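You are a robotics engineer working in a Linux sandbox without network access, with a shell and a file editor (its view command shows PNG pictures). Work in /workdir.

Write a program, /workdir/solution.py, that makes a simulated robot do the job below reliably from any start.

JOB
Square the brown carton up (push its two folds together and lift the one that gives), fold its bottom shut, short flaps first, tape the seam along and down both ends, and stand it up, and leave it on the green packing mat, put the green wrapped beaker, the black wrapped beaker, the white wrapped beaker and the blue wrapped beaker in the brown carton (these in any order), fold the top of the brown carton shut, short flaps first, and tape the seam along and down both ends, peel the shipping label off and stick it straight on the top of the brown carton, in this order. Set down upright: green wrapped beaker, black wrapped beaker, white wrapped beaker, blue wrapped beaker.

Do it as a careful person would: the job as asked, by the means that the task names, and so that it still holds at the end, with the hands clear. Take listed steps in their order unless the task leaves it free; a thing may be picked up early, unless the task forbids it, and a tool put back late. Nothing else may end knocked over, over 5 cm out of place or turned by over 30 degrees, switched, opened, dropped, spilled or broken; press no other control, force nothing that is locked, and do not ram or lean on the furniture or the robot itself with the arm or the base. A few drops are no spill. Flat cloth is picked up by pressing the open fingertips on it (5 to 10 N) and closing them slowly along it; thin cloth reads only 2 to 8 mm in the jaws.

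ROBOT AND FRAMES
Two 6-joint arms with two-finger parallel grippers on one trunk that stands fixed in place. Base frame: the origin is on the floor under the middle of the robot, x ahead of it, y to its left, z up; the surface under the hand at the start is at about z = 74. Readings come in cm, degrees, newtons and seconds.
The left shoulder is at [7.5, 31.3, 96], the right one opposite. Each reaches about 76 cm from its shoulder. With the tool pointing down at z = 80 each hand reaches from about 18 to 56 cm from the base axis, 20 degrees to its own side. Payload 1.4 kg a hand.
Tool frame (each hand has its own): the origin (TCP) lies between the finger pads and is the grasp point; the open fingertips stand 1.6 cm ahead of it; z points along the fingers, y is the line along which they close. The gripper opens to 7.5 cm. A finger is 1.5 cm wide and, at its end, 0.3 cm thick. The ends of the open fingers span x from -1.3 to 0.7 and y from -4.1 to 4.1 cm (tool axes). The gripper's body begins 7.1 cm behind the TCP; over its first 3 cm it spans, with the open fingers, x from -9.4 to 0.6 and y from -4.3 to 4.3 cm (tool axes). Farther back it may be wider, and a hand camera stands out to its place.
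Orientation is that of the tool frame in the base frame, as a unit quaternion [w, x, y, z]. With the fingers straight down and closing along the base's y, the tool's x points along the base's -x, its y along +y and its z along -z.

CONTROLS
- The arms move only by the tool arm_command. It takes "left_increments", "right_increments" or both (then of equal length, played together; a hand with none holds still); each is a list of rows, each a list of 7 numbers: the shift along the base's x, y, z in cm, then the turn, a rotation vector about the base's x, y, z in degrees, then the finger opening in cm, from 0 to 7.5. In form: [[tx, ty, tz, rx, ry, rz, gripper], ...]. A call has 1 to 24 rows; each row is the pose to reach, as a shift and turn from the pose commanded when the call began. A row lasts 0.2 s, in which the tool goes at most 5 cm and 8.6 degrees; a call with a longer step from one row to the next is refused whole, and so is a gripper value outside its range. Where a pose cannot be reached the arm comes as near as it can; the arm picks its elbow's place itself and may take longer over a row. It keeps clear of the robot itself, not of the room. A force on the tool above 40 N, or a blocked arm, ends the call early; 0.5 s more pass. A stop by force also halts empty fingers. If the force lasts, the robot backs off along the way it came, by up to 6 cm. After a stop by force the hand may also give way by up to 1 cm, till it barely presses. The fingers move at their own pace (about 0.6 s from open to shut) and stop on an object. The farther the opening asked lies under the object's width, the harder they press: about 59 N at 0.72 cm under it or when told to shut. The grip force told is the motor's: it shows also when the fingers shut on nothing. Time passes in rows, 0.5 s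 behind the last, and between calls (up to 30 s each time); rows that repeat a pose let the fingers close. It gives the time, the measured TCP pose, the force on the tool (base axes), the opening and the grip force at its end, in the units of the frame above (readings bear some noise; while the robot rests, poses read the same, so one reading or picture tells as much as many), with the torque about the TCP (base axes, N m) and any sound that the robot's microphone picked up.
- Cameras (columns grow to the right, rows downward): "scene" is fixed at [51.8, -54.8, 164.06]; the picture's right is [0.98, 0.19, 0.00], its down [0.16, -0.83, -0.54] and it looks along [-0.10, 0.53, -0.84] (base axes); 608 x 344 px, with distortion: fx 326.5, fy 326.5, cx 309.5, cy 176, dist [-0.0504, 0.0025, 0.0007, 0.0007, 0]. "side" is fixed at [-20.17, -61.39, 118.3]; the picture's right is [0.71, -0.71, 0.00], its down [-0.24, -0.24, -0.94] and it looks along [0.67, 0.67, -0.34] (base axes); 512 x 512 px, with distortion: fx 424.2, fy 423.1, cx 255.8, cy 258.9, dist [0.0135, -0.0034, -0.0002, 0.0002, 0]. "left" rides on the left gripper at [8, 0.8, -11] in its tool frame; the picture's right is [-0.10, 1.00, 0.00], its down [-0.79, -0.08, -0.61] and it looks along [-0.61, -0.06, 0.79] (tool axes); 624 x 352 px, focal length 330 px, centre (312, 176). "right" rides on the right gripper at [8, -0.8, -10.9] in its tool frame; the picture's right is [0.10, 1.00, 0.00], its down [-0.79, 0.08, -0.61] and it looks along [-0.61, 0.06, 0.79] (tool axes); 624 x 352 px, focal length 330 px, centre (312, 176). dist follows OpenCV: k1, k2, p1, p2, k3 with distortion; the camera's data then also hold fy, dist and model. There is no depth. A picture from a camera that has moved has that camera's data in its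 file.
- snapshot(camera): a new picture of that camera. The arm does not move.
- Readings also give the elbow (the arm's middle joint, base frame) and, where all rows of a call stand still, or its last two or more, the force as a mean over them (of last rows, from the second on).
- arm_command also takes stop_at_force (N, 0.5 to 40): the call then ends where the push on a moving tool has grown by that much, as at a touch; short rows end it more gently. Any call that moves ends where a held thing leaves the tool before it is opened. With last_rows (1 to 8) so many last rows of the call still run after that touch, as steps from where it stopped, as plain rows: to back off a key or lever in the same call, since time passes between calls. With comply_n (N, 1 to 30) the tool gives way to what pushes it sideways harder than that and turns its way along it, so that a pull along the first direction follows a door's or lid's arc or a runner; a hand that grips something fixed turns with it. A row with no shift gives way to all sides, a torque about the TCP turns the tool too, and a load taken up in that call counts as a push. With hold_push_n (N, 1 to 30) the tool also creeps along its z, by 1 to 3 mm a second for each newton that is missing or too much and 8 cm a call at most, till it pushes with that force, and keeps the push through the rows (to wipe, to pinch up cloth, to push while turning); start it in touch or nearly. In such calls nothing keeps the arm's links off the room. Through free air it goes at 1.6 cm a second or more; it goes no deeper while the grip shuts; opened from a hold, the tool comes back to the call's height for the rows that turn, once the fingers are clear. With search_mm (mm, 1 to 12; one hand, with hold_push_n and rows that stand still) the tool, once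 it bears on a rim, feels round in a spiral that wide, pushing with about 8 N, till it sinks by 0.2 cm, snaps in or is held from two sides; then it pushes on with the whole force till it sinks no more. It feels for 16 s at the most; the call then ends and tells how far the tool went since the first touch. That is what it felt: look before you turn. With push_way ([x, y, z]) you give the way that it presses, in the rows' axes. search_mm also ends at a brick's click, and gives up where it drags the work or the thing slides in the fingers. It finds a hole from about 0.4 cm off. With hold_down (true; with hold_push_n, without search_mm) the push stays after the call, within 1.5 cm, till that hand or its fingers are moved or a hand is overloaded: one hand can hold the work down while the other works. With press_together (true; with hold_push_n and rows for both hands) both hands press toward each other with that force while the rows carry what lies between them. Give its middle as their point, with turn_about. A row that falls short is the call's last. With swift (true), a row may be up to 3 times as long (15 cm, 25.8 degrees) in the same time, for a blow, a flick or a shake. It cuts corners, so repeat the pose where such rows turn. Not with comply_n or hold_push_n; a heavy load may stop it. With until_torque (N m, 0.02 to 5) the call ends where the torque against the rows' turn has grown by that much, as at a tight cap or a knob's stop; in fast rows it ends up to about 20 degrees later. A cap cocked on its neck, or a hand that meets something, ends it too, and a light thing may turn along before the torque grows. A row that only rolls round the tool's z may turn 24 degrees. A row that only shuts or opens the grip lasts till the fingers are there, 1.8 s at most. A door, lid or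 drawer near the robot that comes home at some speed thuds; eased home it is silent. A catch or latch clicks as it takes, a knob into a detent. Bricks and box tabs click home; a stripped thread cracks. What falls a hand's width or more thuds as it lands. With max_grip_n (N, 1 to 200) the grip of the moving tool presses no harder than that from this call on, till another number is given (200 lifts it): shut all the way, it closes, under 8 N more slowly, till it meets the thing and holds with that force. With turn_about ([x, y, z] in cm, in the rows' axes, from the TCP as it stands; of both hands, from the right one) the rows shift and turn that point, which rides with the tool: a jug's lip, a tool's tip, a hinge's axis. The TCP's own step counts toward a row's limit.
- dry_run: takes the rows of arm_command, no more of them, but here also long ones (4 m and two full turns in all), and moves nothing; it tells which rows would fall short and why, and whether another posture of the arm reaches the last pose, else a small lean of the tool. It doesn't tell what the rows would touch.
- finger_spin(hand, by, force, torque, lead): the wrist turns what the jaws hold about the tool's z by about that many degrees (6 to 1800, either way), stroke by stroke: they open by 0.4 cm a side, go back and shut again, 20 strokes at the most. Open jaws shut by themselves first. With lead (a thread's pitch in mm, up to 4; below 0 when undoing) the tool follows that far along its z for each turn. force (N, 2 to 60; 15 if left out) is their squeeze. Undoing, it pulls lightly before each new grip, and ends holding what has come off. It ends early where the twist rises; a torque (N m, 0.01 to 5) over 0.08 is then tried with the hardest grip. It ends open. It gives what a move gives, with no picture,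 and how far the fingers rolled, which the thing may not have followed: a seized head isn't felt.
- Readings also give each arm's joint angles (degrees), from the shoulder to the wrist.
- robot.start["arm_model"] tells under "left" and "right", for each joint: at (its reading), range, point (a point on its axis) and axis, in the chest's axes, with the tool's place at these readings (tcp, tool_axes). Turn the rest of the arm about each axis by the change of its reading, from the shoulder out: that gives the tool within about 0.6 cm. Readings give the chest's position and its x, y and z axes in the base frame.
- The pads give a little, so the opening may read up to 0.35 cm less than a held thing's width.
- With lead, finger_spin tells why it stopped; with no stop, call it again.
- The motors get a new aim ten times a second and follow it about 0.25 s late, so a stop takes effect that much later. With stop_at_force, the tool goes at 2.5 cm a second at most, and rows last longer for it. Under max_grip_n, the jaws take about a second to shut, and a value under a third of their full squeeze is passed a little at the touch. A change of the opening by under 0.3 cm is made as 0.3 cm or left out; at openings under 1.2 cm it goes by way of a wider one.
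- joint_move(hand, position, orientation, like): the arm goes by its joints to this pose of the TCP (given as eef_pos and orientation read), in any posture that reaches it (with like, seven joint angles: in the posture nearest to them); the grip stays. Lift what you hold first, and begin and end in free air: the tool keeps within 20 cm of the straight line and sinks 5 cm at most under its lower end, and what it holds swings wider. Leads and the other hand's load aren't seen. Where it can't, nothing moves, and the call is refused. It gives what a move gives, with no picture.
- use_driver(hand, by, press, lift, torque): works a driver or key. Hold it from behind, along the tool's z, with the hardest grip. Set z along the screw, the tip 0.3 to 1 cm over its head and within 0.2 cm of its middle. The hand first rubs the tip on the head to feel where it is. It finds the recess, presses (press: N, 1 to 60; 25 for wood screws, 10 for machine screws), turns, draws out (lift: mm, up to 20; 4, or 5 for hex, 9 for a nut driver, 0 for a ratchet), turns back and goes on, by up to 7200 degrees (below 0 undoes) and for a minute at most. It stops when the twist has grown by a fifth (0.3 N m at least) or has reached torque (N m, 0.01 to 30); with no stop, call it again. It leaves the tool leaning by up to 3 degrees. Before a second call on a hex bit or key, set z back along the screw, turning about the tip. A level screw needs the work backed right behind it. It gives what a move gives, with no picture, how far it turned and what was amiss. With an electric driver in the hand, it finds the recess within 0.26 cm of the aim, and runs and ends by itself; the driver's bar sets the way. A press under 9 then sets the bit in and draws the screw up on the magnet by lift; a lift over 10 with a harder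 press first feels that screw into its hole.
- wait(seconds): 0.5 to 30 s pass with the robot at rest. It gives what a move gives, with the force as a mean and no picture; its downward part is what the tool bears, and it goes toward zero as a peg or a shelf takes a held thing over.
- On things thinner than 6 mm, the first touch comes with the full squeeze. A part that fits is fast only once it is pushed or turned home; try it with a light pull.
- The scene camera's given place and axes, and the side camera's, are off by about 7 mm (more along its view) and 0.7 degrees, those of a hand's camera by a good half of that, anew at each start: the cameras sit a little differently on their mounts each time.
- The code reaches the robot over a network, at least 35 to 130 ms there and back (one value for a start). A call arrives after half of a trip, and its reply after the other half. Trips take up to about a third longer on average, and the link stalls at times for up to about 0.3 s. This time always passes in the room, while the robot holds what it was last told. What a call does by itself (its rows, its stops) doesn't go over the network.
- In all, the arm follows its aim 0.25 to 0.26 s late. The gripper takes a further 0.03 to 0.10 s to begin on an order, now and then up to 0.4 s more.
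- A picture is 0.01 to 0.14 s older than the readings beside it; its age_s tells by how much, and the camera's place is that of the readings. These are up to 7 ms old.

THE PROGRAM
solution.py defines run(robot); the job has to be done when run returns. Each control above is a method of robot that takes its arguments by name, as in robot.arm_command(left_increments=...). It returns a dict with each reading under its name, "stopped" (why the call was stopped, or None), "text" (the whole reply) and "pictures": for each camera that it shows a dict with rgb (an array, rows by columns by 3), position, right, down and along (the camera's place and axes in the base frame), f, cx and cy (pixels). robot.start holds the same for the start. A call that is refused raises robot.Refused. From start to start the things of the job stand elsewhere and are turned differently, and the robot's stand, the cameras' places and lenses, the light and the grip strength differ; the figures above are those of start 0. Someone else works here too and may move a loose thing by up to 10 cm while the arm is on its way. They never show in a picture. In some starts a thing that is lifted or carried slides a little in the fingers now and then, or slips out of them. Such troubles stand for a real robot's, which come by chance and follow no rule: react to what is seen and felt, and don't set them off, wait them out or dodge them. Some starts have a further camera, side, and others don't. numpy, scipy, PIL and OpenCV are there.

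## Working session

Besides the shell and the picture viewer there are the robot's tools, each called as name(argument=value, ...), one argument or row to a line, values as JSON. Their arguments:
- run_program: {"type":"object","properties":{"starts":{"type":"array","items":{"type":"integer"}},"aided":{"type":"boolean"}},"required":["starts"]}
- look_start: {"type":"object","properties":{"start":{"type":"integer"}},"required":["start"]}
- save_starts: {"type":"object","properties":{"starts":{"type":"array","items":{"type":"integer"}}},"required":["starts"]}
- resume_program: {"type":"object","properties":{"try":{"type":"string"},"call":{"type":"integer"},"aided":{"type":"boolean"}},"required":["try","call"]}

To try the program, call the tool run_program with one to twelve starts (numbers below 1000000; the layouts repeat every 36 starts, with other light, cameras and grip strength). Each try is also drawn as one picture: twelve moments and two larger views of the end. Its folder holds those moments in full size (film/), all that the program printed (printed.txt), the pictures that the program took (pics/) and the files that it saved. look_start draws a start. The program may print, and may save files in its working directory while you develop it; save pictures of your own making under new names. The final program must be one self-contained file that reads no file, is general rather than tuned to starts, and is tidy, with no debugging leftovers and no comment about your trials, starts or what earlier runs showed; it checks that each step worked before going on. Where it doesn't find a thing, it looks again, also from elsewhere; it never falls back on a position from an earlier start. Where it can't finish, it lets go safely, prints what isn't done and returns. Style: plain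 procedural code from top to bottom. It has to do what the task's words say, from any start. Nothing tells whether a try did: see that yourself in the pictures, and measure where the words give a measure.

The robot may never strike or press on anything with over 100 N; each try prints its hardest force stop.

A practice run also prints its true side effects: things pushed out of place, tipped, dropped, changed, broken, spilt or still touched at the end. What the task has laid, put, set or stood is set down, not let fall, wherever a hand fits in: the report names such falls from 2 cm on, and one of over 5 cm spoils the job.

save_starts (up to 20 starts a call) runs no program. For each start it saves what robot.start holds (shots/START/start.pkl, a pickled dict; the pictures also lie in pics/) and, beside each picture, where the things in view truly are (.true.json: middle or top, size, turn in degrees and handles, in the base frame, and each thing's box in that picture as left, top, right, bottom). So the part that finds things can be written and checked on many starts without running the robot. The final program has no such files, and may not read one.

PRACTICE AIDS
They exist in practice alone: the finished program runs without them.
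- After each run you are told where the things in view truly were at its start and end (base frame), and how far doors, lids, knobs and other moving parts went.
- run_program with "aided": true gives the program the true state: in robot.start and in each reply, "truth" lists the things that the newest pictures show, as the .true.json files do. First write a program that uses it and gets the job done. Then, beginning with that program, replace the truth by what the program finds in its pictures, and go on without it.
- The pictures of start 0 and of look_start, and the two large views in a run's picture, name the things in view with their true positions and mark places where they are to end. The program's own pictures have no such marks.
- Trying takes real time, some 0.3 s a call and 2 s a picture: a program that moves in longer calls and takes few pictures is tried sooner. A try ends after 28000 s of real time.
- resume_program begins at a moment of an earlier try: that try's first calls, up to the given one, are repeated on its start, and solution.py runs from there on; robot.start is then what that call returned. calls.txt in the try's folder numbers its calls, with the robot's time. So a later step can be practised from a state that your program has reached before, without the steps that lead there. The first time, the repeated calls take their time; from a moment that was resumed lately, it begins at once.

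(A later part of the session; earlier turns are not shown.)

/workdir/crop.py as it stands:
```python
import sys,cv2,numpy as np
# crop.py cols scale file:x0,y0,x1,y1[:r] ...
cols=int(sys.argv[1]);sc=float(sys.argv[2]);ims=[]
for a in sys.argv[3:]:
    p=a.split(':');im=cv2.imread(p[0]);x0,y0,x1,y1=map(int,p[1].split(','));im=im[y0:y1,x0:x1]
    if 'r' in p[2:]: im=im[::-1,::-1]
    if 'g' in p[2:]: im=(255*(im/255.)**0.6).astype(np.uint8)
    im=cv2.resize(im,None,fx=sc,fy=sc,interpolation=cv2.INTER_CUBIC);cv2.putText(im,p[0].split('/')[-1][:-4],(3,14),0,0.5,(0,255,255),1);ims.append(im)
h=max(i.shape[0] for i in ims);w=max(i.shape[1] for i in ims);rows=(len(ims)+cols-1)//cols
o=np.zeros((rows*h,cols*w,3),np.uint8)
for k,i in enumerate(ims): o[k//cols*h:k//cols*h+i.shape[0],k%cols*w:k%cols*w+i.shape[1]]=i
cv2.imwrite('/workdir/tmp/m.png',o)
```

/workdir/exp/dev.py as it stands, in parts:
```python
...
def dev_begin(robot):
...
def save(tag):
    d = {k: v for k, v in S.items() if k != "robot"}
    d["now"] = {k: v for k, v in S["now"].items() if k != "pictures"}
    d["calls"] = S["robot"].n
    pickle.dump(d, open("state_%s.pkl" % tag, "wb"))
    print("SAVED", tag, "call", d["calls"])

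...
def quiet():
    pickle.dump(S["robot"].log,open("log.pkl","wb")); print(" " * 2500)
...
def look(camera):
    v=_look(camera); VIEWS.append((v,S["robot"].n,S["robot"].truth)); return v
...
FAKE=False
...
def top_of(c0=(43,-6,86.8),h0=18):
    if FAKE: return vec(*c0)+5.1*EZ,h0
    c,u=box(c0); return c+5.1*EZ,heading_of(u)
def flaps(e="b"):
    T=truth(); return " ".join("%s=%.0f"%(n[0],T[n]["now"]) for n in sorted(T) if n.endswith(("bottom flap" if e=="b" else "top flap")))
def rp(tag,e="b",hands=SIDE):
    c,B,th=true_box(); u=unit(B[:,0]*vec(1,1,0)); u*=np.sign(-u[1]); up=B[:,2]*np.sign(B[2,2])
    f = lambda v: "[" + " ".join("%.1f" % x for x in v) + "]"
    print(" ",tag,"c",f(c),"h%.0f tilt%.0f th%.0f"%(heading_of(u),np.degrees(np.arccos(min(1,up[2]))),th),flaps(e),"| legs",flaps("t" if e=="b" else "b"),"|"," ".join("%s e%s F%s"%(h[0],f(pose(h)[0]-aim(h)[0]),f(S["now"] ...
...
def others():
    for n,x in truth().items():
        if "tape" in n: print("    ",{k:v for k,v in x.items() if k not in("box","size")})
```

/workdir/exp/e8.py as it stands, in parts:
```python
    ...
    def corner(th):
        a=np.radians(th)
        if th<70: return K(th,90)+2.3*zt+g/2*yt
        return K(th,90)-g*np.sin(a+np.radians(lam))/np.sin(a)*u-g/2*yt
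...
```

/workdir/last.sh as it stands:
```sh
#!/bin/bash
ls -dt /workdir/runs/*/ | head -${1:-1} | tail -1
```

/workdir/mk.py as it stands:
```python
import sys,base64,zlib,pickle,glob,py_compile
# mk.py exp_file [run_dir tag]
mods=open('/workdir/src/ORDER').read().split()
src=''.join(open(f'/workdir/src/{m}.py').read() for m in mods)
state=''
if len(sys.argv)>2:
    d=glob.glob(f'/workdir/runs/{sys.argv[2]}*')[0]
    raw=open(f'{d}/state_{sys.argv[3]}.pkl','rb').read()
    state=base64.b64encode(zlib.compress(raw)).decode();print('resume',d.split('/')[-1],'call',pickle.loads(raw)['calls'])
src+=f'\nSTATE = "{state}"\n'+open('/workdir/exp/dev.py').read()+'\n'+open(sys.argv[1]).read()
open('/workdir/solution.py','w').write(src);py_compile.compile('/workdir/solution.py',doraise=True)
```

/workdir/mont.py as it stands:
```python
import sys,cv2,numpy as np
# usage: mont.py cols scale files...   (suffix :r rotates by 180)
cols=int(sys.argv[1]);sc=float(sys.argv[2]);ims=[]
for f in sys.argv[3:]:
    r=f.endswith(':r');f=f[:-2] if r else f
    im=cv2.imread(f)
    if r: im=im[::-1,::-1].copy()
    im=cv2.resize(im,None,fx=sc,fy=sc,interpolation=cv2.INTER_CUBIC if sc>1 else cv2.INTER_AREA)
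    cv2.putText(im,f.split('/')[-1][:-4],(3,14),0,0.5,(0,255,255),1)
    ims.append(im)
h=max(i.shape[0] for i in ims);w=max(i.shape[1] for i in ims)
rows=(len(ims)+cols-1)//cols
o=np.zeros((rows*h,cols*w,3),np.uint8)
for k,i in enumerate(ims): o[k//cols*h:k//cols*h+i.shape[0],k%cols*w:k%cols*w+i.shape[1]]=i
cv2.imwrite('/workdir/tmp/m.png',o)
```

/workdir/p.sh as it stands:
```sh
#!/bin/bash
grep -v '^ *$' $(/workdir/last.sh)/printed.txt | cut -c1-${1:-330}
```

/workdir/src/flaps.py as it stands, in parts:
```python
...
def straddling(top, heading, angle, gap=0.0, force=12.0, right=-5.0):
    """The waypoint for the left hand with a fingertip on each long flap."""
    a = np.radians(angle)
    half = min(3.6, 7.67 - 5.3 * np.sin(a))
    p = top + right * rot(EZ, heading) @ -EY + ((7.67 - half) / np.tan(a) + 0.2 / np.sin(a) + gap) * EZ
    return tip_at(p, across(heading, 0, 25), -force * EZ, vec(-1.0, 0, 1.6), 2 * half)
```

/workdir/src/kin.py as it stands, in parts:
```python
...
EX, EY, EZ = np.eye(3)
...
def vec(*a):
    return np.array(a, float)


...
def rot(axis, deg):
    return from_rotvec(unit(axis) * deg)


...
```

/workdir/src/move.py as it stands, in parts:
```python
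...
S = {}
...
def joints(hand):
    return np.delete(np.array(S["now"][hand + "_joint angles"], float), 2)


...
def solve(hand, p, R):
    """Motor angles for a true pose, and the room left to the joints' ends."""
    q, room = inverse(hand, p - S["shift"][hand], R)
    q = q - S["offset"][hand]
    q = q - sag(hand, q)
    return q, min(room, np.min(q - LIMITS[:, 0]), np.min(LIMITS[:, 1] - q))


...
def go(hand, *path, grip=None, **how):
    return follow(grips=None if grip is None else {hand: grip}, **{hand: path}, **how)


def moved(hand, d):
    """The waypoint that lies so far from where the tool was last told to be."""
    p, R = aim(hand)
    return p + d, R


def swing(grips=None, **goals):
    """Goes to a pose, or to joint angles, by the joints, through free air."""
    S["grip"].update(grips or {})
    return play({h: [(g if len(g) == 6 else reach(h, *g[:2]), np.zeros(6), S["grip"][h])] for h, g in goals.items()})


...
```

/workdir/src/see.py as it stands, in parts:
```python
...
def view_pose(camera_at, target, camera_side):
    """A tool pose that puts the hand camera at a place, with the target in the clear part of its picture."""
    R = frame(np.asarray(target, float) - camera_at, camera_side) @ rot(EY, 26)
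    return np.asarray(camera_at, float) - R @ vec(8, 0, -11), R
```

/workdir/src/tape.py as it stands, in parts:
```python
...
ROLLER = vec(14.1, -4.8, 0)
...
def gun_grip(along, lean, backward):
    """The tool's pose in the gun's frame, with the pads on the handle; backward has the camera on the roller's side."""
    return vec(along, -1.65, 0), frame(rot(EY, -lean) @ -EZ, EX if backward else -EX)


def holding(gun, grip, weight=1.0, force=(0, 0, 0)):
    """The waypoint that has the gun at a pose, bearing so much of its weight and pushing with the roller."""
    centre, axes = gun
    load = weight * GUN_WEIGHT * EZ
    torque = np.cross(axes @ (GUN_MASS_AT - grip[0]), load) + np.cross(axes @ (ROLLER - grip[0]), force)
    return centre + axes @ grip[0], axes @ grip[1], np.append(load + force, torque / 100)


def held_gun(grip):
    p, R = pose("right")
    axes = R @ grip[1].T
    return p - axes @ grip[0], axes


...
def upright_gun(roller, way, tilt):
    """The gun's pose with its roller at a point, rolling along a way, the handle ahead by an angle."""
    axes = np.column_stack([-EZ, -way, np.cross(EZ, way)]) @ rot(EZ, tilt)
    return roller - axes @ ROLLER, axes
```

View /workdir/tmp/m.png

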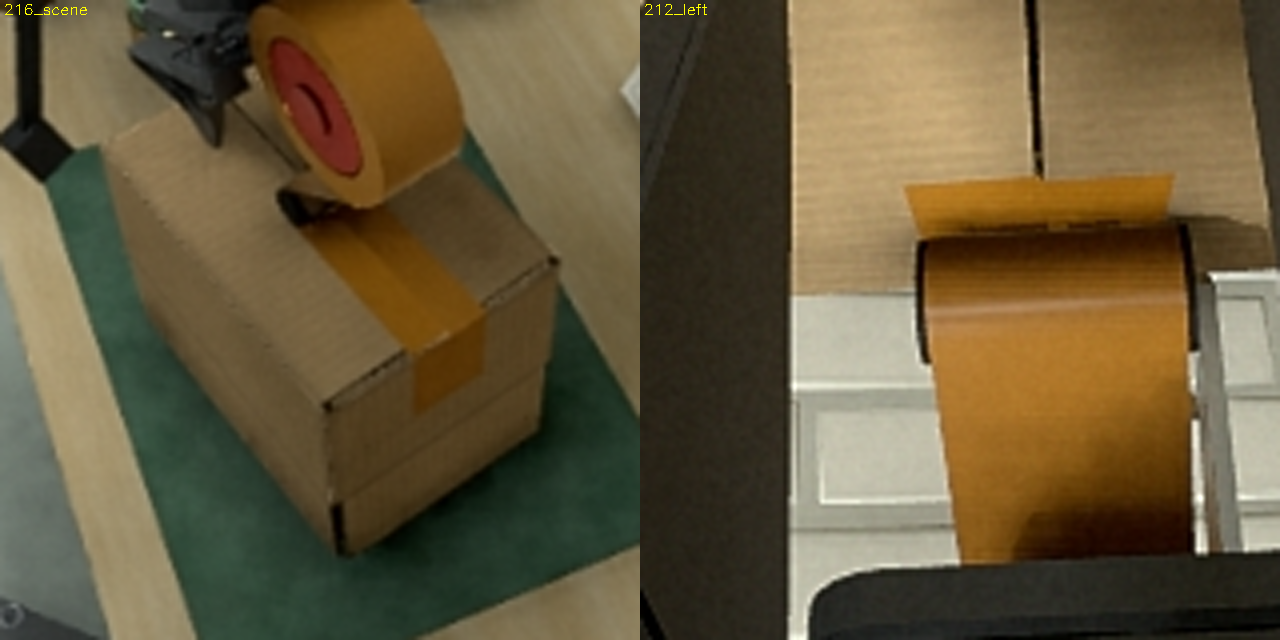

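resume_program(
  try="055_start1",
  call=158,
  aided=true,
)

```text
start 1: the program ran to its end; ended at 394 s after 33 calls; force stops 0; side effects: carton front bottom is still touched; pc gun is still touched; picture: runs/057_start1/film.png
truly, at the start (base frame, cm): brown carton middle [45.6, -1.2, 74.4], turned -87.0 degrees; green packing mat top [42.5, -5.0, 74.2], turned -90.0 degrees; green wrapped beaker middle [39.5, 22.9, 77.6], turned 113.0 degrees; brown carton inside top [41.1, -1.4, 82.0], turned -87.0 degrees; black wrapped beaker middle [30.7, 34.4, 77.6], turned -84.0 degrees; white wrapped beaker middle [49.7, 40.9, 77.6], turned -169.0 degrees; blue wrapped beaker middle [38.9, 33.4, 77.6], turned 131.0 degrees; shipping label middle [60.2, 26.6, 81.5], turned -99.0 degrees; brown carton left bottom flap middle [37.0, 2.0, 75.0], turned to 0.0 degrees (shut 90.0, open 0.0); brown carton front bottom flap middle [36.7, -1.6, 74.4], turned to 0.0 degrees (shut 90.0, open 0.0); brown carton left wall middle [45.4, 2.3, 75.0], turned to 2.0 degrees (shut 90.0, open 0.0); brown carton back bottom flap middle [37.4, -16.5, 75.3], turned to 0.0 degrees (shut 90.0, open 0.0); brown carton back wall middle [46.3, -16.1, 75.3], turned to 178.0 degrees (shut 90.0, open 0.0); brown carton left top flap middle [53.9, 2.7, 75.0], turned to 0.0 degrees (shut 90.0, open 0.0); brown carton front top flap middle [54.5, -0.8, 74.4], turned to 0.0 degrees (shut 90.0, open 0.0); brown carton right wall middle [46.5, -19.7, 74.6], turned to 2.0 degrees (shut 90.0, open 0.0)
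truly, at the end (base frame, cm): brown carton middle [31.0, 16.4, 87.4], turned -85.0 degrees; green packing mat top [42.5, -5.0, 74.2], turned -90.0 degrees; green wrapped beaker middle [39.0, 30.7, 77.6], turned 108.0 degrees; black wrapped beaker middle [30.7, 34.4, 77.6], turned -84.0 degrees; white wrapped beaker middle [49.7, 40.9, 77.6], turned -169.0 degrees; blue wrapped beaker middle [38.8, 35.9, 77.6], turned 131.0 degrees; shipping label middle [60.2, 26.6, 81.5], turned -99.0 degrees; brown carton left bottom flap middle [38.1, 25.0, 91.6], turned to 88.6 degrees (shut 90.0, open 0.0); red tape gun middle [37.8, 3.8, 102.1], turned -75.0 degrees; brown carton front bottom flap middle [34.2, 17.2, 94.4], turned to 60.0 degrees (shut 90.0, open 0.0); brown carton left wall middle [37.7, 28.4, 86.6], turned to 91.8 degrees (shut 90.0, open 0.0); brown carton back bottom flap middle [43.2, 18.5, 94.8], turned to 52.6 degrees (shut 90.0, open 0.0); brown carton right bottom flap middle [39.1, 10.3, 92.7], turned to 88.8 degrees (shut 90.0, open 0.0); brown carton back wall middle [46.3, 18.2, 87.4], turned to 88.2 degrees (shut 90.0, open 0.0); brown carton right wall middle [39.6, 6.2, 88.2], turned to 91.8 degrees (shut 90.0, open 0.0); brown carton left top flap middle [37.8, 27.7, 78.1], turned to 1.5 degrees (shut 90.0, open 0.0)
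truly, parts that move: brown carton left bottom flap turns from 90 (shut) to 0 (open) degrees: 0 at the start, 0 to 90 on the way, 88.6 at the end; brown carton front bottom flap turns from 90 (shut) to 0 (open) degrees: 0 at the start, 0 to 90.3 on the way, 60 at the end; brown carton left wall turns from 90 (shut) to 0 (open) degrees: 2 at the start, 2 to 91.8 on the way, 91.8 at the end; brown carton back bottom flap turns from 90 (shut) to 0 (open) degrees: 0 at the start, 0 to 90.3 on the way, 52.6 at the end; brown carton back wall turns from 90 (shut) to 0 (open) degrees: 178 at the start, 88.2 to 178 on the way, 88.2 at the end; brown carton left top flap turns from 90 (shut) to 0 (open) degrees: 0 at the start, 0 to 1.5 on the way, 1.5 at the end; brown carton front top flap turns from 90 (shut) to 0 (open) degrees: 0 at the start, 0 to 2.5 on the way, 0.6 at the end; brown carton right wall turns from 90 (shut) to 0 (open) degrees: 2 at the start, 2 to 91.8 on the way, 91.8 at the end
```

```bash
cd /workdir && ./p.sh; python3 crop.py 3 2 $(ls $(./last.sh)/pics/*side.png | tail -5 | sed 's/$/:120,110,330,340/') $(ls $(./last.sh)/pics/*scene.png | tail -1 | sed 's/$/:170,80,380,310/')
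```

```text
   #161 heard: rip
   #162 heard: rip
corner u-12.4 s-4.8 z-3.2 a9 F -2.5 0.7 -2.6    c [41.2 -8.1 86.8] h15 tilt0 th89 b=90 f=90 l=90 r=90 | legs f=2 l=-0 | 
half u-11.2 s-6.9 z-3.0 a23 F -8.4 -1.6 -2.3    c [41.1 -7.7 87.2] h15 tilt2 th89 b=90 f=90 l=90 r=90 | legs f=2 l=-0 | 
   #167 heard: snap
free u-2.5 s-5.5 z-3.9 a11 F 0.1 0.0 -4.8    c [38.5 5.7 90.2] h15 tilt26 th88 b=61 f=54 l=89 r=89 | legs l=-0 | 
SAVED half call 170
end u10.2 s-0.4 z0.4 a43 F -2.6 -1.5 -3.1    c [39.1 13.5 86.8] h8 tilt0 th90 b=53 f=53 l=88 r=87 | legs l=0 | 
over u9.3 s-0.8 z-0.8 a48 F 2.0 -0.2 -3.1    c [38.8 13.6 86.9] h5 tilt1 th90 b=53 f=50 l=88 r=87 | legs l=0 | 
down u8.5 s-0.6 z-2.4 a49 F 1.9 0.3 0.8    c [38.8 13.5 86.8] h5 tilt0 th90 b=53 f=57 l=88 r=88 | legs l=0 | 
SAVED down call 178
a32 u8.0 s-0.8 z-3.6 a40 F 1.1 0.3 -1.2    c [38.9 13.5 86.8] h5 tilt0 th90 b=53 f=63 l=88 r=88 | legs l=0 | 
a22 u8.5 s-0.5 z-4.7 a29 F -0.3 -1.0 -2.9    c [38.9 13.7 86.8] h6 tilt0 th90 b=53 f=62 l=88 r=88 | legs l=0 | 
a12 u9.5 s-0.9 z-6.2 a18 F 0.5 1.2 -2.2    c [38.8 14.3 86.9] h6 tilt1 th90 b=53 f=59 l=88 r=87 | legs l=0 | 
off u13.2 s-0.4 z-5.4 a17 F -3.3 -1.9 -4.6    c [38.6 17.3 87.4] h5 tilt4 th92 b=53 f=60 l=89 r=89 | legs  | 
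     {'name': 'red tape gun', 'centre': [37.8, 3.8, 102.1], 'yaw': -75.0, 'tilt': 91, 'foot_top_z': [85.5, 118.7], 'handles': [[36.8, 8.2, 110.5]]}
```

View /workdir/tmp/m.png

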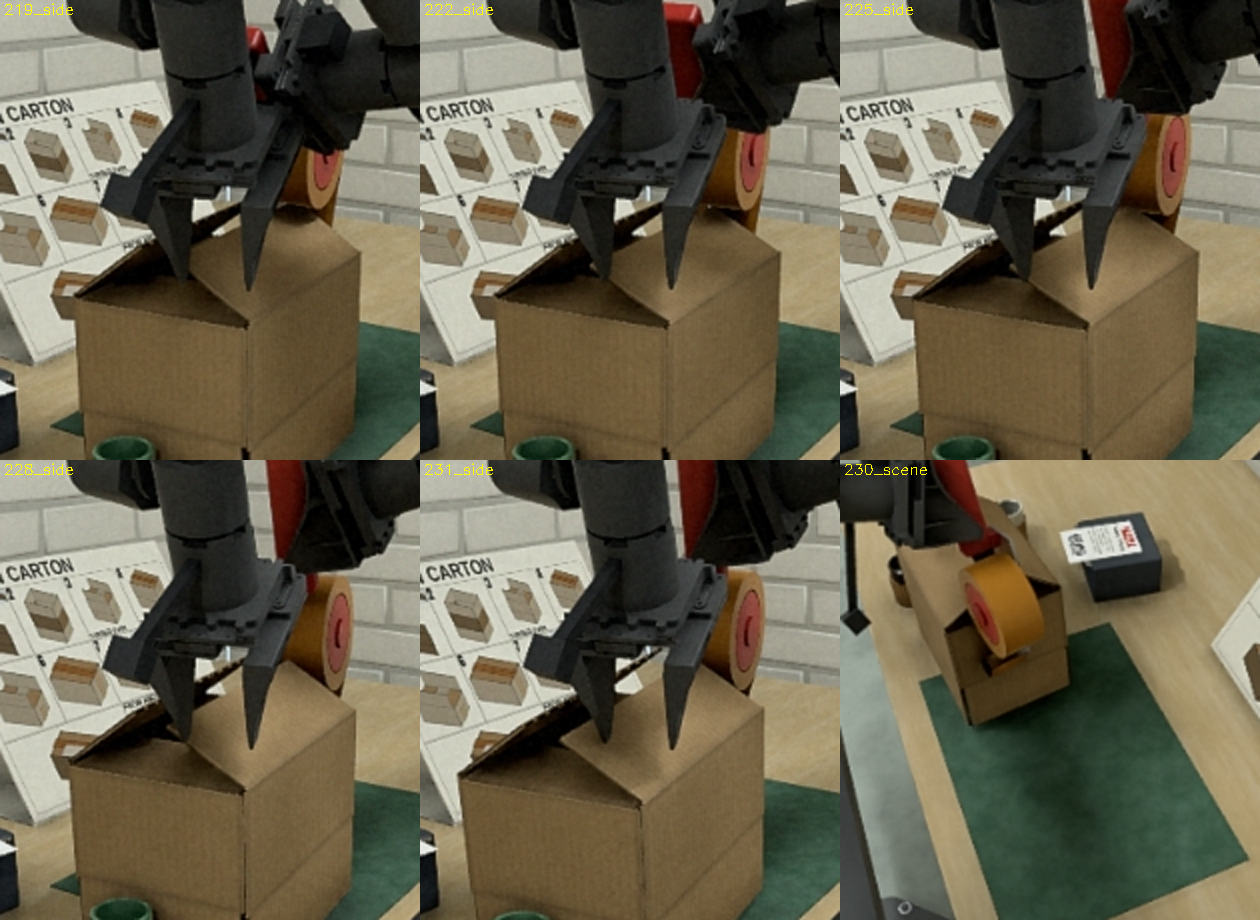

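```bash
cd /workdir && cat >> exp/dev.py <<'E'
def gun_tools(c0=(41,-8,86.8),h0=15):
    rev=gun_grip(-5.0,20,True)
    top,h=top_of(c0,h0); way=rot(EZ,h)@EY; top=top+0.17*EZ; side=np.cross(way,EZ)
    def w(u,z,a,fu=0,fz=0): return holding(upright_gun(top+u*way+z*EZ,way,a),rev,1,fu*way+fz*EZ)
    def tell(tag,see=True):
        c,A=held_gun(rev); d=c+A@ROLLER-top
        print(tag,"u%.1f s%.1f z%.1f a%.0f"%(d@way,d@side,d[2],np.degrees(np.arctan2(-A[:,0]@way,-A[2,0]))),"F %.1f %.1f %.1f"%tuple(np.array([way,side,EZ])@S["now"]["right_ft_force"]),end=" ")
        if not FAKE:
            if see: look("scene")
            rp("",hands=())
    return top,h,way,w,tell
E
cat > exp/e20.py <<'E'
def run(robot):
    dev_begin(robot)
    look("scene")
    top,h,way,w,tell=gun_tools()
    go("left",straddling(top-0.17*EZ,h,90,0,20))
    go("right",w(-15,-5.5,0),w(-12.55,-5.5,0),w(-12.55,-5.5,0,4,0),w(-12.55,-2.2,0,4,1),w(-12.55,-1.8,0,1,1),step=0.6); tell("wall",0)
    go("right",w(-12.4,0,0,0.5,1),w(-12,1.5,0,0.5,1),step=0.6); tell("corner",0)
    go("right",w(-10.3,1.6,2,1,0),step=0.6); tell("above",0)
    go("right",w(-10.3,1.2,2,0.5,-1),w(-10.3,1.2,2,0.5,-6),step=0.6); tell("pressed")
    go("right",w(-1,1.2,8,0.7,-7),step=0.8); tell("half"); look("left")
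    go("left",straddling(top-0.17*EZ,h,90,0,0),straddling(top-0.17*EZ,h,90,2,0),straddling(top-0.17*EZ,h,90,4,0,-22),step=1.5); tell("free"); look("left")
    go("left",moved("left",14*way)); save("half")
    go("right",w(9.5,1.2,40,0.5,-7),w(10,1.2,42,0.5,-3),step=0.8,turn=3); tell("end"); save("end")
    go("right",w(10.5,1.2,42,0.3,-1),w(11.5,1.2,42,0.5,-0.3),w(12.6,0.5,42,0.5,-0.3),step=0.5); tell("out")
    go("right",w(12.7,-0.5,42,0.3,-1),w(12.55,-1.5,42,0,-1),step=0.5); tell("over")
    go("right",w(12.55,-5.5,42,-0.5,-1),step=0.6); tell("down"); look("side"); save("down")
    for a in (32,22,12):
        go("right",w(12.55+(42-a)*0.035,-5.5,a,-0.5,-0.5),step=0.6,turn=3); tell("a%d"%a); look("side")
    go("right",w(16,-7,12,0,0),step=1); tell("off"); look("side");look("left")
    others()
    quiet()
E
python3 mk.py exp/e20.py 055 gun && python3 fake.py | tail -5
```

```text
resume 055_start1 call 158
fake ok
```

resume_program(
  try="055_start1",
  call=158,
  aided=true,
)

```text
start 1: the program ran to its end; ended at 400 s after 38 calls; force stops 0; side effects: pc gun is still touched; picture: runs/058_start1/film.png
truly, at the start (base frame, cm): brown carton middle [45.6, -1.2, 74.4], turned -87.0 degrees; green packing mat top [42.5, -5.0, 74.2], turned -90.0 degrees; green wrapped beaker middle [39.5, 22.9, 77.6], turned 113.0 degrees; brown carton inside top [41.1, -1.4, 82.0], turned -87.0 degrees; black wrapped beaker middle [30.7, 34.4, 77.6], turned -84.0 degrees; white wrapped beaker middle [49.7, 40.9, 77.6], turned -169.0 degrees; blue wrapped beaker middle [38.9, 33.4, 77.6], turned 131.0 degrees; shipping label middle [60.2, 26.6, 81.5], turned -99.0 degrees; brown carton left bottom flap middle [37.0, 2.0, 75.0], turned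 to 0.0 degrees (shut 90.0, open 0.0); brown carton front bottom flap middle [36.7, -1.6, 74.4], turned to 0.0 degrees (shut 90.0, open 0.0); brown carton left wall middle [45.4, 2.3, 75.0], turned to 2.0 degrees (shut 90.0, open 0.0); brown carton back bottom flap middle [37.4, -16.5, 75.3], turned to 0.0 degrees (shut 90.0, open 0.0); brown carton back wall middle [46.3, -16.1, 75.3], turned to 178.0 degrees (shut 90.0, open 0.0); brown carton left top flap middle [53.9, 2.7, 75.0], turned to 0.0 degrees (shut 90.0, open 0.0); brown carton front top flap middle [54.5, -0.8, 74.4], turned to 0.0 degrees (shut 90.0, open 0.0); brown carton right wall middle [46.5, -19.7, 74.6], turned to 2.0 degrees (shut 90.0, open 0.0)
truly, at the end (base frame, cm): brown carton middle [33.8, -10.1, 86.8], turned -75.0 degrees; green wrapped beaker middle [39.5, 22.9, 77.6], turned 113.0 degrees; brown carton inside top [41.2, -8.2, 91.3], turned -75.0 degrees; black wrapped beaker middle [30.7, 34.4, 77.6], turned -84.0 degrees; white wrapped beaker middle [49.7, 40.9, 77.6], turned -169.0 degrees; blue wrapped beaker middle [38.9, 33.4, 77.6], turned 131.0 degrees; shipping label middle [60.2, 26.6, 81.5], turned -99.0 degrees; red tape gun middle [37.7, 5.9, 100.8], turned -65.0 degrees; brown carton left bottom flap middle [39.3, -1.2, 91.5], turned to 90.0 degrees (shut 90.0, open 0.0); brown carton left wall middle [38.4, 2.5, 86.8], turned to 88.9 degrees (shut 90.0, open 0.0); brown carton front bottom flap middle [37.5, -9.2, 91.9], turned to 90.3 degrees (shut 90.0, open 0.0); brown carton back bottom flap middle [45.0, -7.4, 91.9], turned to 90.3 degrees (shut 90.0, open 0.0); brown carton back wall middle [48.7, -6.4, 86.8], turned to 91.1 degrees (shut 90.0, open 0.0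); brown carton left top flap middle [38.4, 2.5, 78.4], turned to -0.0 degrees (shut 90.0, open 0.0); brown carton right bottom flap middle [43.2, -15.4, 91.5], turned to 90.0 degrees (shut 90.0, open 0.0); brown carton front top flap middle [33.9, -10.1, 78.0], turned to 1.5 degrees (shut 90.0, open 0.0)
truly, parts that move: brown carton left bottom flap turns from 90 (shut) to 0 (open) degrees: 0 at the start, 0 to 90.3 on the way, 90 at the end; brown carton front bottom flap turns from 90 (shut) to 0 (open) degrees: 0 at the start, 0 to 90.4 on the way, 90.3 at the end; brown carton left wall turns from 90 (shut) to 0 (open) degrees: 2 at the start, 2 to 89 on the way, 88.9 at the end; brown carton back bottom flap turns from 90 (shut) to 0 (open) degrees: 0 at the start, 0 to 90.3 on the way, 90.3 at the end; brown carton back wall turns from 90 (shut) to 0 (open) degrees: 178 at the start, 91 to 178 on the way, 91.1 at the end; brown carton left top flap turns from 90 (shut) to 0 (open) degrees: 0 at the start, 0 to 0 on the way, -0 at the end; brown carton front top flap turns from 90 (shut) to 0 (open) degrees: 0 at the start, 0 to 2.5 on the way, 1.5 at the end; brown carton right wall turns from 90 (shut) to 0 (open) degrees: 2 at the start, 2 to 88.9 on the way, 88.9 at the end
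```

```bash
cd /workdir && ./p.sh; python3 crop.py 3 2 $(ls $(./last.sh)/pics/*side.png | tail -5 | sed 's/$/:100,130,310,360/') $(ls $(./last.sh)/pics/*scene.png | tail -1 | sed 's/$/:170,80,380,310/')
```

```text
   #162 heard: rip
wall u-12.7 s0.3 z-1.2 a0 F -0.9 -0.1 -3.8    c [41.2 -8.1 86.8] h15 tilt0 th89 b=90 f=90 l=90 r=90 | legs f=2 l=-0 | 
corner u-11.3 s0.6 z2.3 a-1 F -0.4 -0.4 -4.9    c [41.2 -8.1 86.8] h15 tilt0 th89 b=90 f=90 l=90 r=90 | legs f=2 l=-0 | 
above u-8.8 s-0.4 z1.7 a0 F -0.4 0.4 -4.6    c [41.2 -8.1 86.8] h15 tilt0 th89 b=90 f=90 l=90 r=90 | legs f=2 l=-0 | 
   #165 heard: rip
pressed u-9.4 s-0.5 z0.8 a1 F -0.2 0.3 4.4    c [41.2 -8.1 86.8] h15 tilt0 th89 b=90 f=90 l=90 r=90 | legs f=2 l=-0 | 
   #167 heard: rip, rip
half u-1.0 s-0.1 z0.9 a8 F -2.5 -0.2 1.8    c [41.2 -8.1 86.8] h15 tilt0 th89 b=90 f=90 l=90 r=90 | legs f=2 l=-0 | 
free u-1.0 s-0.1 z0.9 a8 F -1.8 -0.7 2.7    c [41.3 -8.1 86.8] h15 tilt0 th89 b=90 f=90 l=90 r=90 | legs l=-0 | 
SAVED half call 173
   #174 heard: rip, rip
   #175 heard: rip, rip
end u10.6 s0.1 z0.9 a41 F 0.1 0.2 -2.1    c [41.3 -8.1 86.8] h15 tilt0 th89 b=90 f=90 l=90 r=90 | legs l=-0 | 
SAVED end call 176
out u13.4 s0.2 z0.3 a40 F -2.6 -0.7 -4.6    c [41.3 -8.1 86.8] h15 tilt0 th89 b=90 f=90 l=90 r=90 | legs l=-0 | 
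over u13.2 s-0.0 z-2.3 a41 F 2.0 1.0 -2.6    c [41.3 -8.1 86.8] h15 tilt0 th89 b=90 f=90 l=90 r=90 | legs l=-0 | 
down u12.7 s-0.1 z-6.2 a42 F 1.4 0.9 -3.1    c [41.3 -8.1 86.8] h15 tilt0 th89 b=90 f=90 l=90 r=90 | legs f=2 l=-0 | 
SAVED down call 183
a32 u12.5 s-0.1 z-5.8 a33 F 3.2 0.7 -3.8    c [41.3 -8.2 86.8] h15 tilt0 th89 b=90 f=90 l=90 r=90 | legs f=2 l=-0 | 
a22 u13.6 s0.2 z-5.6 a22 F 0.7 -0.3 -4.6    c [41.3 -8.3 86.8] h15 tilt0 th89 b=90 f=90 l=90 r=90 | legs f=2 l=-0 | 
a12 u14.5 s0.4 z-5.0 a11 F 2.1 1.7 -1.5    c [41.3 -8.3 86.8] h15 tilt0 th89 b=90 f=90 l=90 r=90 | legs l=-0 | 
off u16.8 s0.3 z-6.4 a11 F -1.6 -1.4 -4.5    c [41.3 -8.3 86.8] h15 tilt0 th89 b=90 f=90 l=90 r=90 | legs f=2 l=-0 | 
     {'name': 'red tape gun', 'centre': [37.7, 5.9, 100.8], 'yaw': -65.0, 'tilt': 92, 'foot_top_z': [84.4, 117.1], 'handles': [[36.5, 9.2, 109.6]]}
```

View /workdir/tmp/m.png

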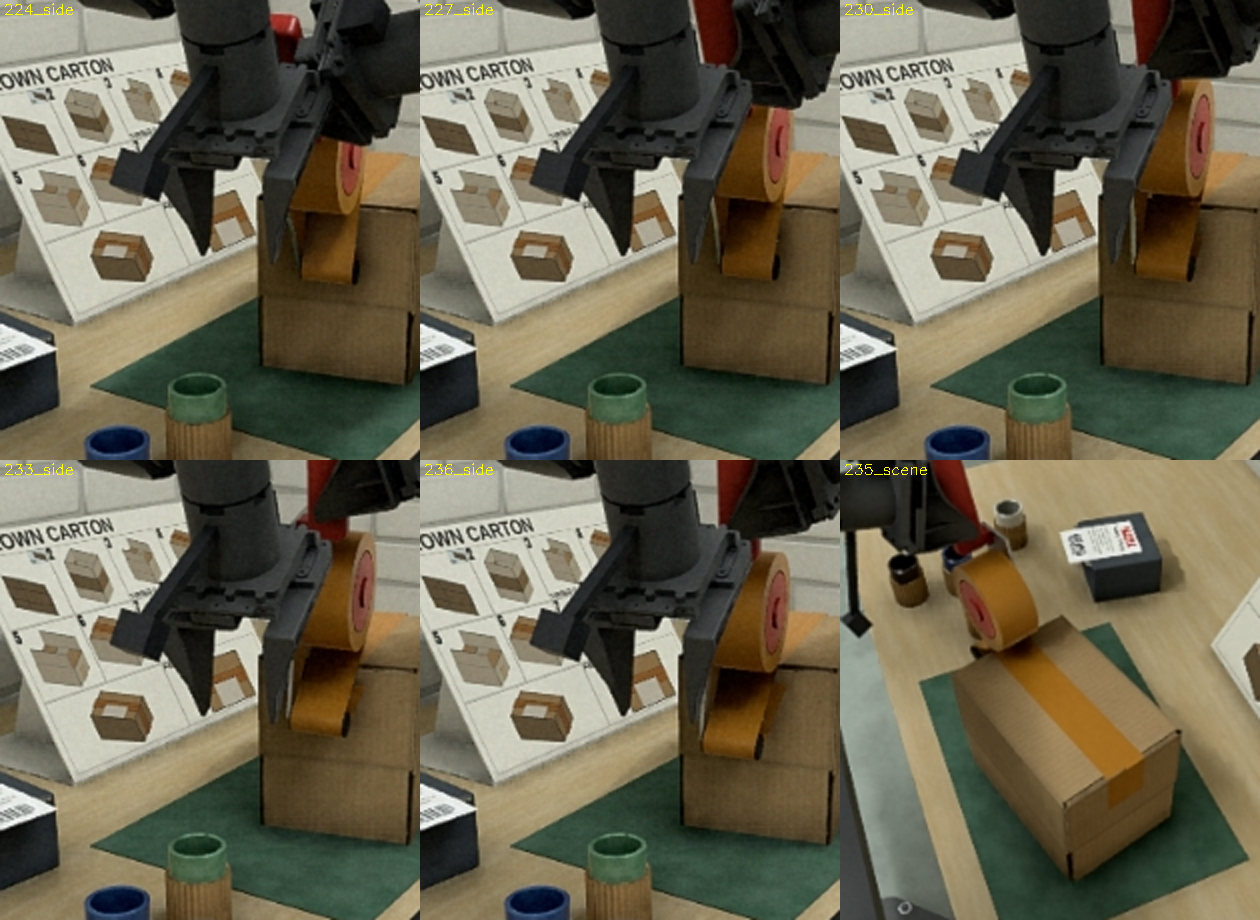

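```bash
cd /workdir
cat >> exp/dev.py <<'E'
def watch(hand,cam,tgt,low=84):
    best=None
    for roll in range(-180,180,10):
        p,R=view_pose(cam,tgt,rot(tgt-cam,roll)@EZ); q,room=solve(hand,p,R)
        z=min((p+R@vec(*x))[2] for x in ((0,0,1.6),(-9.4,0,-7),(9,0,-11)))
        sc=min(room,12)+min(z-low,0)*10-np.abs(q-joints(hand)).max()/50
        if best is None or sc>best[0]: best=(sc,p,R)
    if best[0]<3: print("poor view",best[0])
    swing(**{hand:best[1:]},grips={hand:7.5})
E
cat > exp/e21.py <<'E'
def run(robot):
    dev_begin(robot)
    look("scene")
    top,h,way,w,tell=gun_tools()
    watch("left",vec(24,24,95),top+13*way-3*EZ)
    def blade(u,z,a,*f):
        r=np.radians(a); return w(u-1.4*np.sin(r)+2.4*np.cos(r),z-1.4*np.cos(r)-2.4*np.sin(r),a,*f)
    go("right",w(10.5,1.2,42,0.3,-1),w(11.5,1.2,42,0.3,-0.3),w(12.5,0.5,42,0,-0.3),w(12.6,-0.5,42,0,-0.5),w(12.55,-3.5,42,-0.5,-0.5),step=0.5); tell("down"); look("left")
    for z,a in ((-2,25),(-2,10),(-3,10),(-4,10)):
        go("right",blade(11.4,z,a,-0.5,-0.7),step=0.5,turn=3); tell("z%d a%d"%(z,a)); look("left")
    go("right",blade(11.4,-4,12,-2,-0.7),step=0.5,turn=3); tell("push"); look("left")
    go("right",w(19,-5,12,0,0),step=1); tell("off"); look("left")
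    quiet()
E
python3 mk.py exp/e21.py 058 end && python3 fake.py | tail -5
```

```text
resume 058_start1 call 176
fake ok
```

resume_program(
  try="058_start1",
  call=176,
  aided=true,
)

```text
start 1: the program ran to its end; ended at 401 s after 23 calls; force stops 0; side effects: pc gun is still touched; picture: runs/059_start1/film.png
truly, at the start (base frame, cm): brown carton middle [45.6, -1.2, 74.4], turned -87.0 degrees; green packing mat top [42.5, -5.0, 74.2], turned -90.0 degrees; green wrapped beaker middle [39.5, 22.9, 77.6], turned 113.0 degrees; brown carton inside top [41.1, -1.4, 82.0], turned -87.0 degrees; black wrapped beaker middle [30.7, 34.4, 77.6], turned -84.0 degrees; white wrapped beaker middle [49.7, 40.9, 77.6], turned -169.0 degrees; blue wrapped beaker middle [38.9, 33.4, 77.6], turned 131.0 degrees; shipping label middle [60.2, 26.6, 81.5], turned -99.0 degrees; brown carton left bottom flap middle [37.0, 2.0, 75.0], turned to 0.0 degrees (shut 90.0, open 0.0); brown carton front bottom flap middle [36.7, -1.6, 74.4], turned to 0.0 degrees (shut 90.0, open 0.0); brown carton left wall middle [45.4, 2.3, 75.0], turned to 2.0 degrees (shut 90.0, open 0.0); brown carton back bottom flap middle [37.4, -16.5, 75.3], turned to 0.0 degrees (shut 90.0, open 0.0); brown carton back wall middle [46.3, -16.1, 75.3], turned to 178.0 degrees (shut 90.0, open 0.0); brown carton left top flap middle [53.9, 2.7, 75.0], turned to 0.0 degrees (shut 90.0, open 0.0); brown carton front top flap middle [54.5, -0.8, 74.4], turned to 0.0 degrees (shut 90.0, open 0.0); brown carton right wall middle [46.5, -19.7, 74.6], turned to 2.0 degrees (shut 90.0, open 0.0)
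truly, at the end (base frame, cm): brown carton middle [33.9, -9.9, 86.8], turned -75.0 degrees; green wrapped beaker middle [39.5, 22.9, 77.6], turned 113.0 degrees; brown carton inside top [41.3, -7.9, 91.3], turned -75.0 degrees; black wrapped beaker middle [30.7, 34.4, 77.6], turned -84.0 degrees; white wrapped beaker middle [49.7, 40.9, 77.6], turned -169.0 degrees; blue wrapped beaker middle [38.9, 33.4, 77.6], turned 131.0 degrees; shipping label middle [60.2, 26.6, 81.5], turned -99.0 degrees; red tape gun middle [37.0, 8.0, 104.2], turned -65.0 degrees; brown carton left wall middle [38.5, 2.8, 86.8], turned to 88.9 degrees (shut 90.0, open 0.0); brown carton left bottom flap middle [39.4, -0.9, 91.5], turned to 90.0 degrees (shut 90.0, open 0.0); brown carton left top flap middle [38.5, 2.8, 78.4], turned to 0.0 degrees (shut 90.0, open 0.0); brown carton front bottom flap middle [37.6, -8.9, 91.9], turned to 90.3 degrees (shut 90.0, open 0.0); brown carton back bottom flap middle [45.1, -7.2, 91.9], turned to 90.3 degrees (shut 90.0, open 0.0); brown carton back wall middle [48.8, -6.2, 86.8], turned to 91.1 degrees (shut 90.0, open 0.0); brown carton right bottom flap middle [43.3, -15.1, 91.5], turned to 90.0 degrees (shut 90.0, open 0.0); brown carton front top flap middle [33.9, -9.9, 78.0], turned to -0.0 degrees (shut 90.0, open 0.0)
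truly, parts that move: brown carton left bottom flap turns from 90 (shut) to 0 (open) degrees: 0 at the start, 0 to 90.3 on the way, 90 at the end; brown carton front bottom flap turns from 90 (shut) to 0 (open) degrees: 0 at the start, 0 to 90.4 on the way, 90.3 at the end; brown carton left wall turns from 90 (shut) to 0 (open) degrees: 2 at the start, 2 to 89 on the way, 88.9 at the end; brown carton back bottom flap turns from 90 (shut) to 0 (open) degrees: 0 at the start, 0 to 90.3 on the way, 90.3 at the end; brown carton back wall turns from 90 (shut) to 0 (open) degrees: 178 at the start, 91 to 178 on the way, 91.1 at the end; brown carton left top flap turns from 90 (shut) to 0 (open) degrees: 0 at the start, 0 to 0 on the way, 0 at the end; brown carton front top flap turns from 90 (shut) to 0 (open) degrees: 0 at the start, -3 to 2.5 on the way, -0 at the end; brown carton right wall turns from 90 (shut) to 0 (open) degrees: 2 at the start, 2 to 88.9 on the way, 88.9 at the end
```

```bash
cd /workdir; ./p.sh; python3 mont.py 3 0.7 $(ls $(./last.sh)/pics/*left.png | tail -7)
```

```text
   #178 left SHORT: row 6 (row 6: the arm would meet the other arm; short by 1.0 cm and 2.0 degrees)
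   #179 right SHORT: row 5 (row 5: the arm would meet the other arm; short by 0.6 cm and 0.0 degrees)
down u11.0 s-0.3 z1.2 a42 F -3.7 -2.7 -5.6    c [41.3 -8.1 86.8] h15 tilt0 th89 b=90 f=90 l=90 | legs b=0 f=2 l=-0 | 
   #182 the left forearm leant on something, up to 4 N / heard: snap
z-2 a25 u12.5 s0.3 z-2.6 a26 F 2.5 0.4 -2.7    c [41.4 -8.0 86.8] h15 tilt0 th89 b=90 f=90 l=90 r=90 | legs f=1 l=-0 | 
z-2 a10 u13.0 s0.5 z-2.1 a11 F 2.2 1.0 -1.5    c [41.4 -8.0 86.8] h15 tilt0 th89 b=90 f=90 l=90 r=90 | legs f=1 l=-0 | 
z-3 a10 u13.0 s0.9 z-2.1 a10 F 0.7 -0.2 -0.1    c [41.5 -8.0 86.8] h15 tilt0 th89 b=90 f=90 l=90 r=90 | legs f=-1 l=-0 | 
z-4 a10 u13.0 s1.6 z-2.0 a10 F 1.2 -0.3 3.3    c [41.9 -7.9 86.8] h15 tilt0 th89 b=90 f=90 l=90 r=90 | legs f=-3 l=-0 | 
push u12.7 s1.4 z-2.1 a12 F -0.9 -1.9 0.1    c [41.7 -7.9 86.8] h15 tilt0 th89 b=90 f=90 l=90 r=90 | legs f=-1 l=-0 | 
off u18.5 s0.6 z-3.0 a12 F -2.4 -2.0 -4.3    c [41.4 -8.0 86.8] h15 tilt0 th89 b=90 f=90 l=90 r=90 | legs f=-0 l=0 | 
```

View /workdir/tmp/m.png

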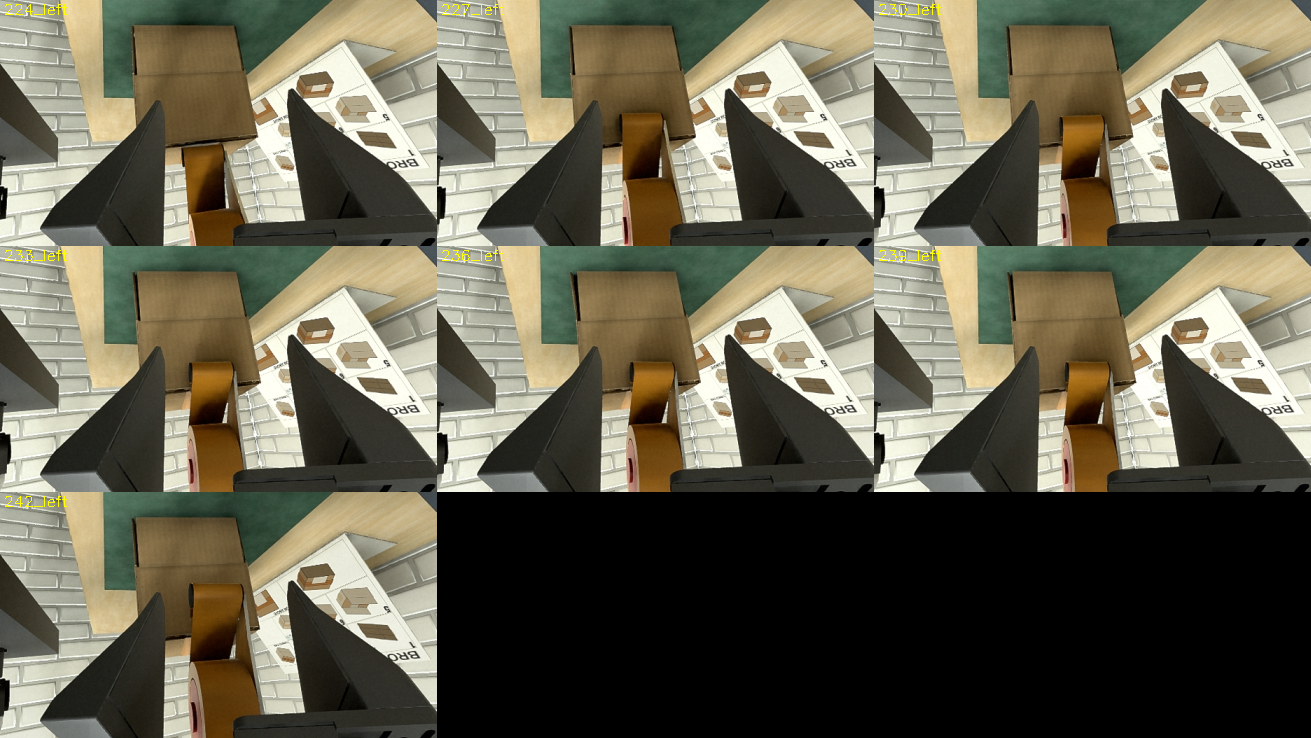

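```bash
cd /workdir && cat > exp/e21.py <<'E'
def run(robot):
    dev_begin(robot)
    look("scene")
    top,h,way,w,tell=gun_tools()
    go("left",moved("left",vec(-5,15,5)))
    def blade(u,z,a,*f):
        r=np.radians(a); return w(u-1.4*np.sin(r)+2.4*np.cos(r),z-1.4*np.cos(r)-2.4*np.sin(r),a,*f)
    go("right",w(10.5,1.2,42,0.3,-1),w(11.5,1.2,42,0.3,-0.3),w(12.5,0.5,42,0,-0.3),w(12.6,-0.5,42,0,-0.5),w(12.55,-5,42,-0.7,-0.5),step=0.5); tell("down"); look("side")
    go("right",blade(11.6,-3.5,18,0,-0.5),step=0.5,turn=3); tell("tilt"); save("tilt")
    for fu,fz in ((0,-4),(-1,-8),(-2.5,-10),(-4,-10),(-5.5,-12)):
        go("right",blade(11.4,-4.2,18,fu,fz),step=0.5,turn=3); tell("f%.1f %d"%(fu,fz))
        if "snap" in S["now"]["text"]: break
    look("side")
    go("right",blade(11.4,-4.2,18),blade(15,-3,18),step=1); tell("off"); look("side")
    go("right",w(15,8,15),w(0,8,10),w(-20,8,0)); look("side");look("scene")
    watch("left",vec(30,22,100),top+11*way-2*EZ); look("left"); save("cut")
    quiet()
E
python3 mk.py exp/e21.py 058 end && python3 fake.py | tail -5
```

```text
resume 058_start1 call 176
fake ok
```

resume_program(
  try="058_start1",
  call=176,
  aided=true,
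)

```text
start 1: the program ran to its end; ended at 417 s after 21 calls; force stops 0; side effects: pc gun is still touched; picture: runs/060_start1/film.png
truly, at the start (base frame, cm): brown carton middle [45.6, -1.2, 74.4], turned -87.0 degrees; green packing mat top [42.5, -5.0, 74.2], turned -90.0 degrees; green wrapped beaker middle [39.5, 22.9, 77.6], turned 113.0 degrees; brown carton inside top [41.1, -1.4, 82.0], turned -87.0 degrees; black wrapped beaker middle [30.7, 34.4, 77.6], turned -84.0 degrees; white wrapped beaker middle [49.7, 40.9, 77.6], turned -169.0 degrees; blue wrapped beaker middle [38.9, 33.4, 77.6], turned 131.0 degrees; shipping label middle [60.2, 26.6, 81.5], turned -99.0 degrees; brown carton left bottom flap middle [37.0, 2.0, 75.0], turned to 0.0 degrees (shut 90.0, open 0.0); brown carton front bottom flap middle [36.7, -1.6, 74.4], turned to 0.0 degrees (shut 90.0, open 0.0); brown carton left wall middle [45.4, 2.3, 75.0], turned to 2.0 degrees (shut 90.0, open 0.0); brown carton back bottom flap middle [37.4, -16.5, 75.3], turned to 0.0 degrees (shut 90.0, open 0.0); brown carton back wall middle [46.3, -16.1, 75.3], turned to 178.0 degrees (shut 90.0, open 0.0); brown carton left top flap middle [53.9, 2.7, 75.0], turned to 0.0 degrees (shut 90.0, open 0.0); brown carton front top flap middle [54.5, -0.8, 74.4], turned to 0.0 degrees (shut 90.0, open 0.0); brown carton right wall middle [46.5, -19.7, 74.6], turned to 2.0 degrees (shut 90.0, open 0.0)
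truly, at the end (base frame, cm): brown carton middle [34.1, -11.5, 86.8], turned -74.0 degrees; green wrapped beaker middle [39.5, 22.9, 77.6], turned 113.0 degrees; brown carton inside top [41.5, -9.3, 91.3], turned -74.0 degrees; black wrapped beaker middle [30.7, 34.4, 77.6], turned -84.0 degrees; white wrapped beaker middle [49.7, 40.9, 77.6], turned -169.0 degrees; blue wrapped beaker middle [38.9, 33.4, 77.6], turned 131.0 degrees; shipping label middle [60.2, 26.6, 81.5], turned -99.0 degrees; red tape gun middle [47.4, -31.5, 114.3], turned 31.0 degrees; brown carton left wall middle [38.4, 1.3, 86.8], turned to 88.9 degrees (shut 90.0, open 0.0); brown carton left bottom flap middle [39.4, -2.4, 91.5], turned to 90.0 degrees (shut 90.0, open 0.0); brown carton left top flap middle [38.4, 1.3, 78.4], turned to -0.0 degrees (shut 90.0, open 0.0); brown carton front bottom flap middle [37.8, -10.4, 91.9], turned to 90.3 degrees (shut 90.0, open 0.0); brown carton back bottom flap middle [45.3, -8.5, 91.9], turned to 90.3 degrees (shut 90.0, open 0.0); brown carton back wall middle [48.9, -7.5, 86.8], turned to 91.1 degrees (shut 90.0, open 0.0); brown carton front top flap middle [34.2, -11.5, 78.0], turned to 1.4 degrees (shut 90.0, open 0.0); brown carton right bottom flap middle [43.6, -16.5, 91.5], turned to 90.0 degrees (shut 90.0, open 0.0)
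truly, parts that move: brown carton left bottom flap turns from 90 (shut) to 0 (open) degrees: 0 at the start, 0 to 90.3 on the way, 90 at the end; brown carton front bottom flap turns from 90 (shut) to 0 (open) degrees: 0 at the start, 0 to 90.3 on the way, 90.3 at the end; brown carton left wall turns from 90 (shut) to 0 (open) degrees: 2 at the start, 2 to 88.9 on the way, 88.9 at the end; brown carton back bottom flap turns from 90 (shut) to 0 (open) degrees: 0 at the start, 0 to 90.3 on the way, 90.3 at the end; brown carton back wall turns from 90 (shut) to 0 (open) degrees: 178 at the start, 91.1 to 178 on the way, 91.1 at the end; brown carton left top flap turns from 90 (shut) to 0 (open) degrees: 0 at the start, 0 to 0 on the way, -0 at the end; brown carton front top flap turns from 90 (shut) to 0 (open) degrees: 0 at the start, 0 to 1.8 on the way, 1.4 at the end; brown carton right wall turns from 90 (shut) to 0 (open) degrees: 2 at the start, 2 to 88.9 on the way, 88.9 at the end
```

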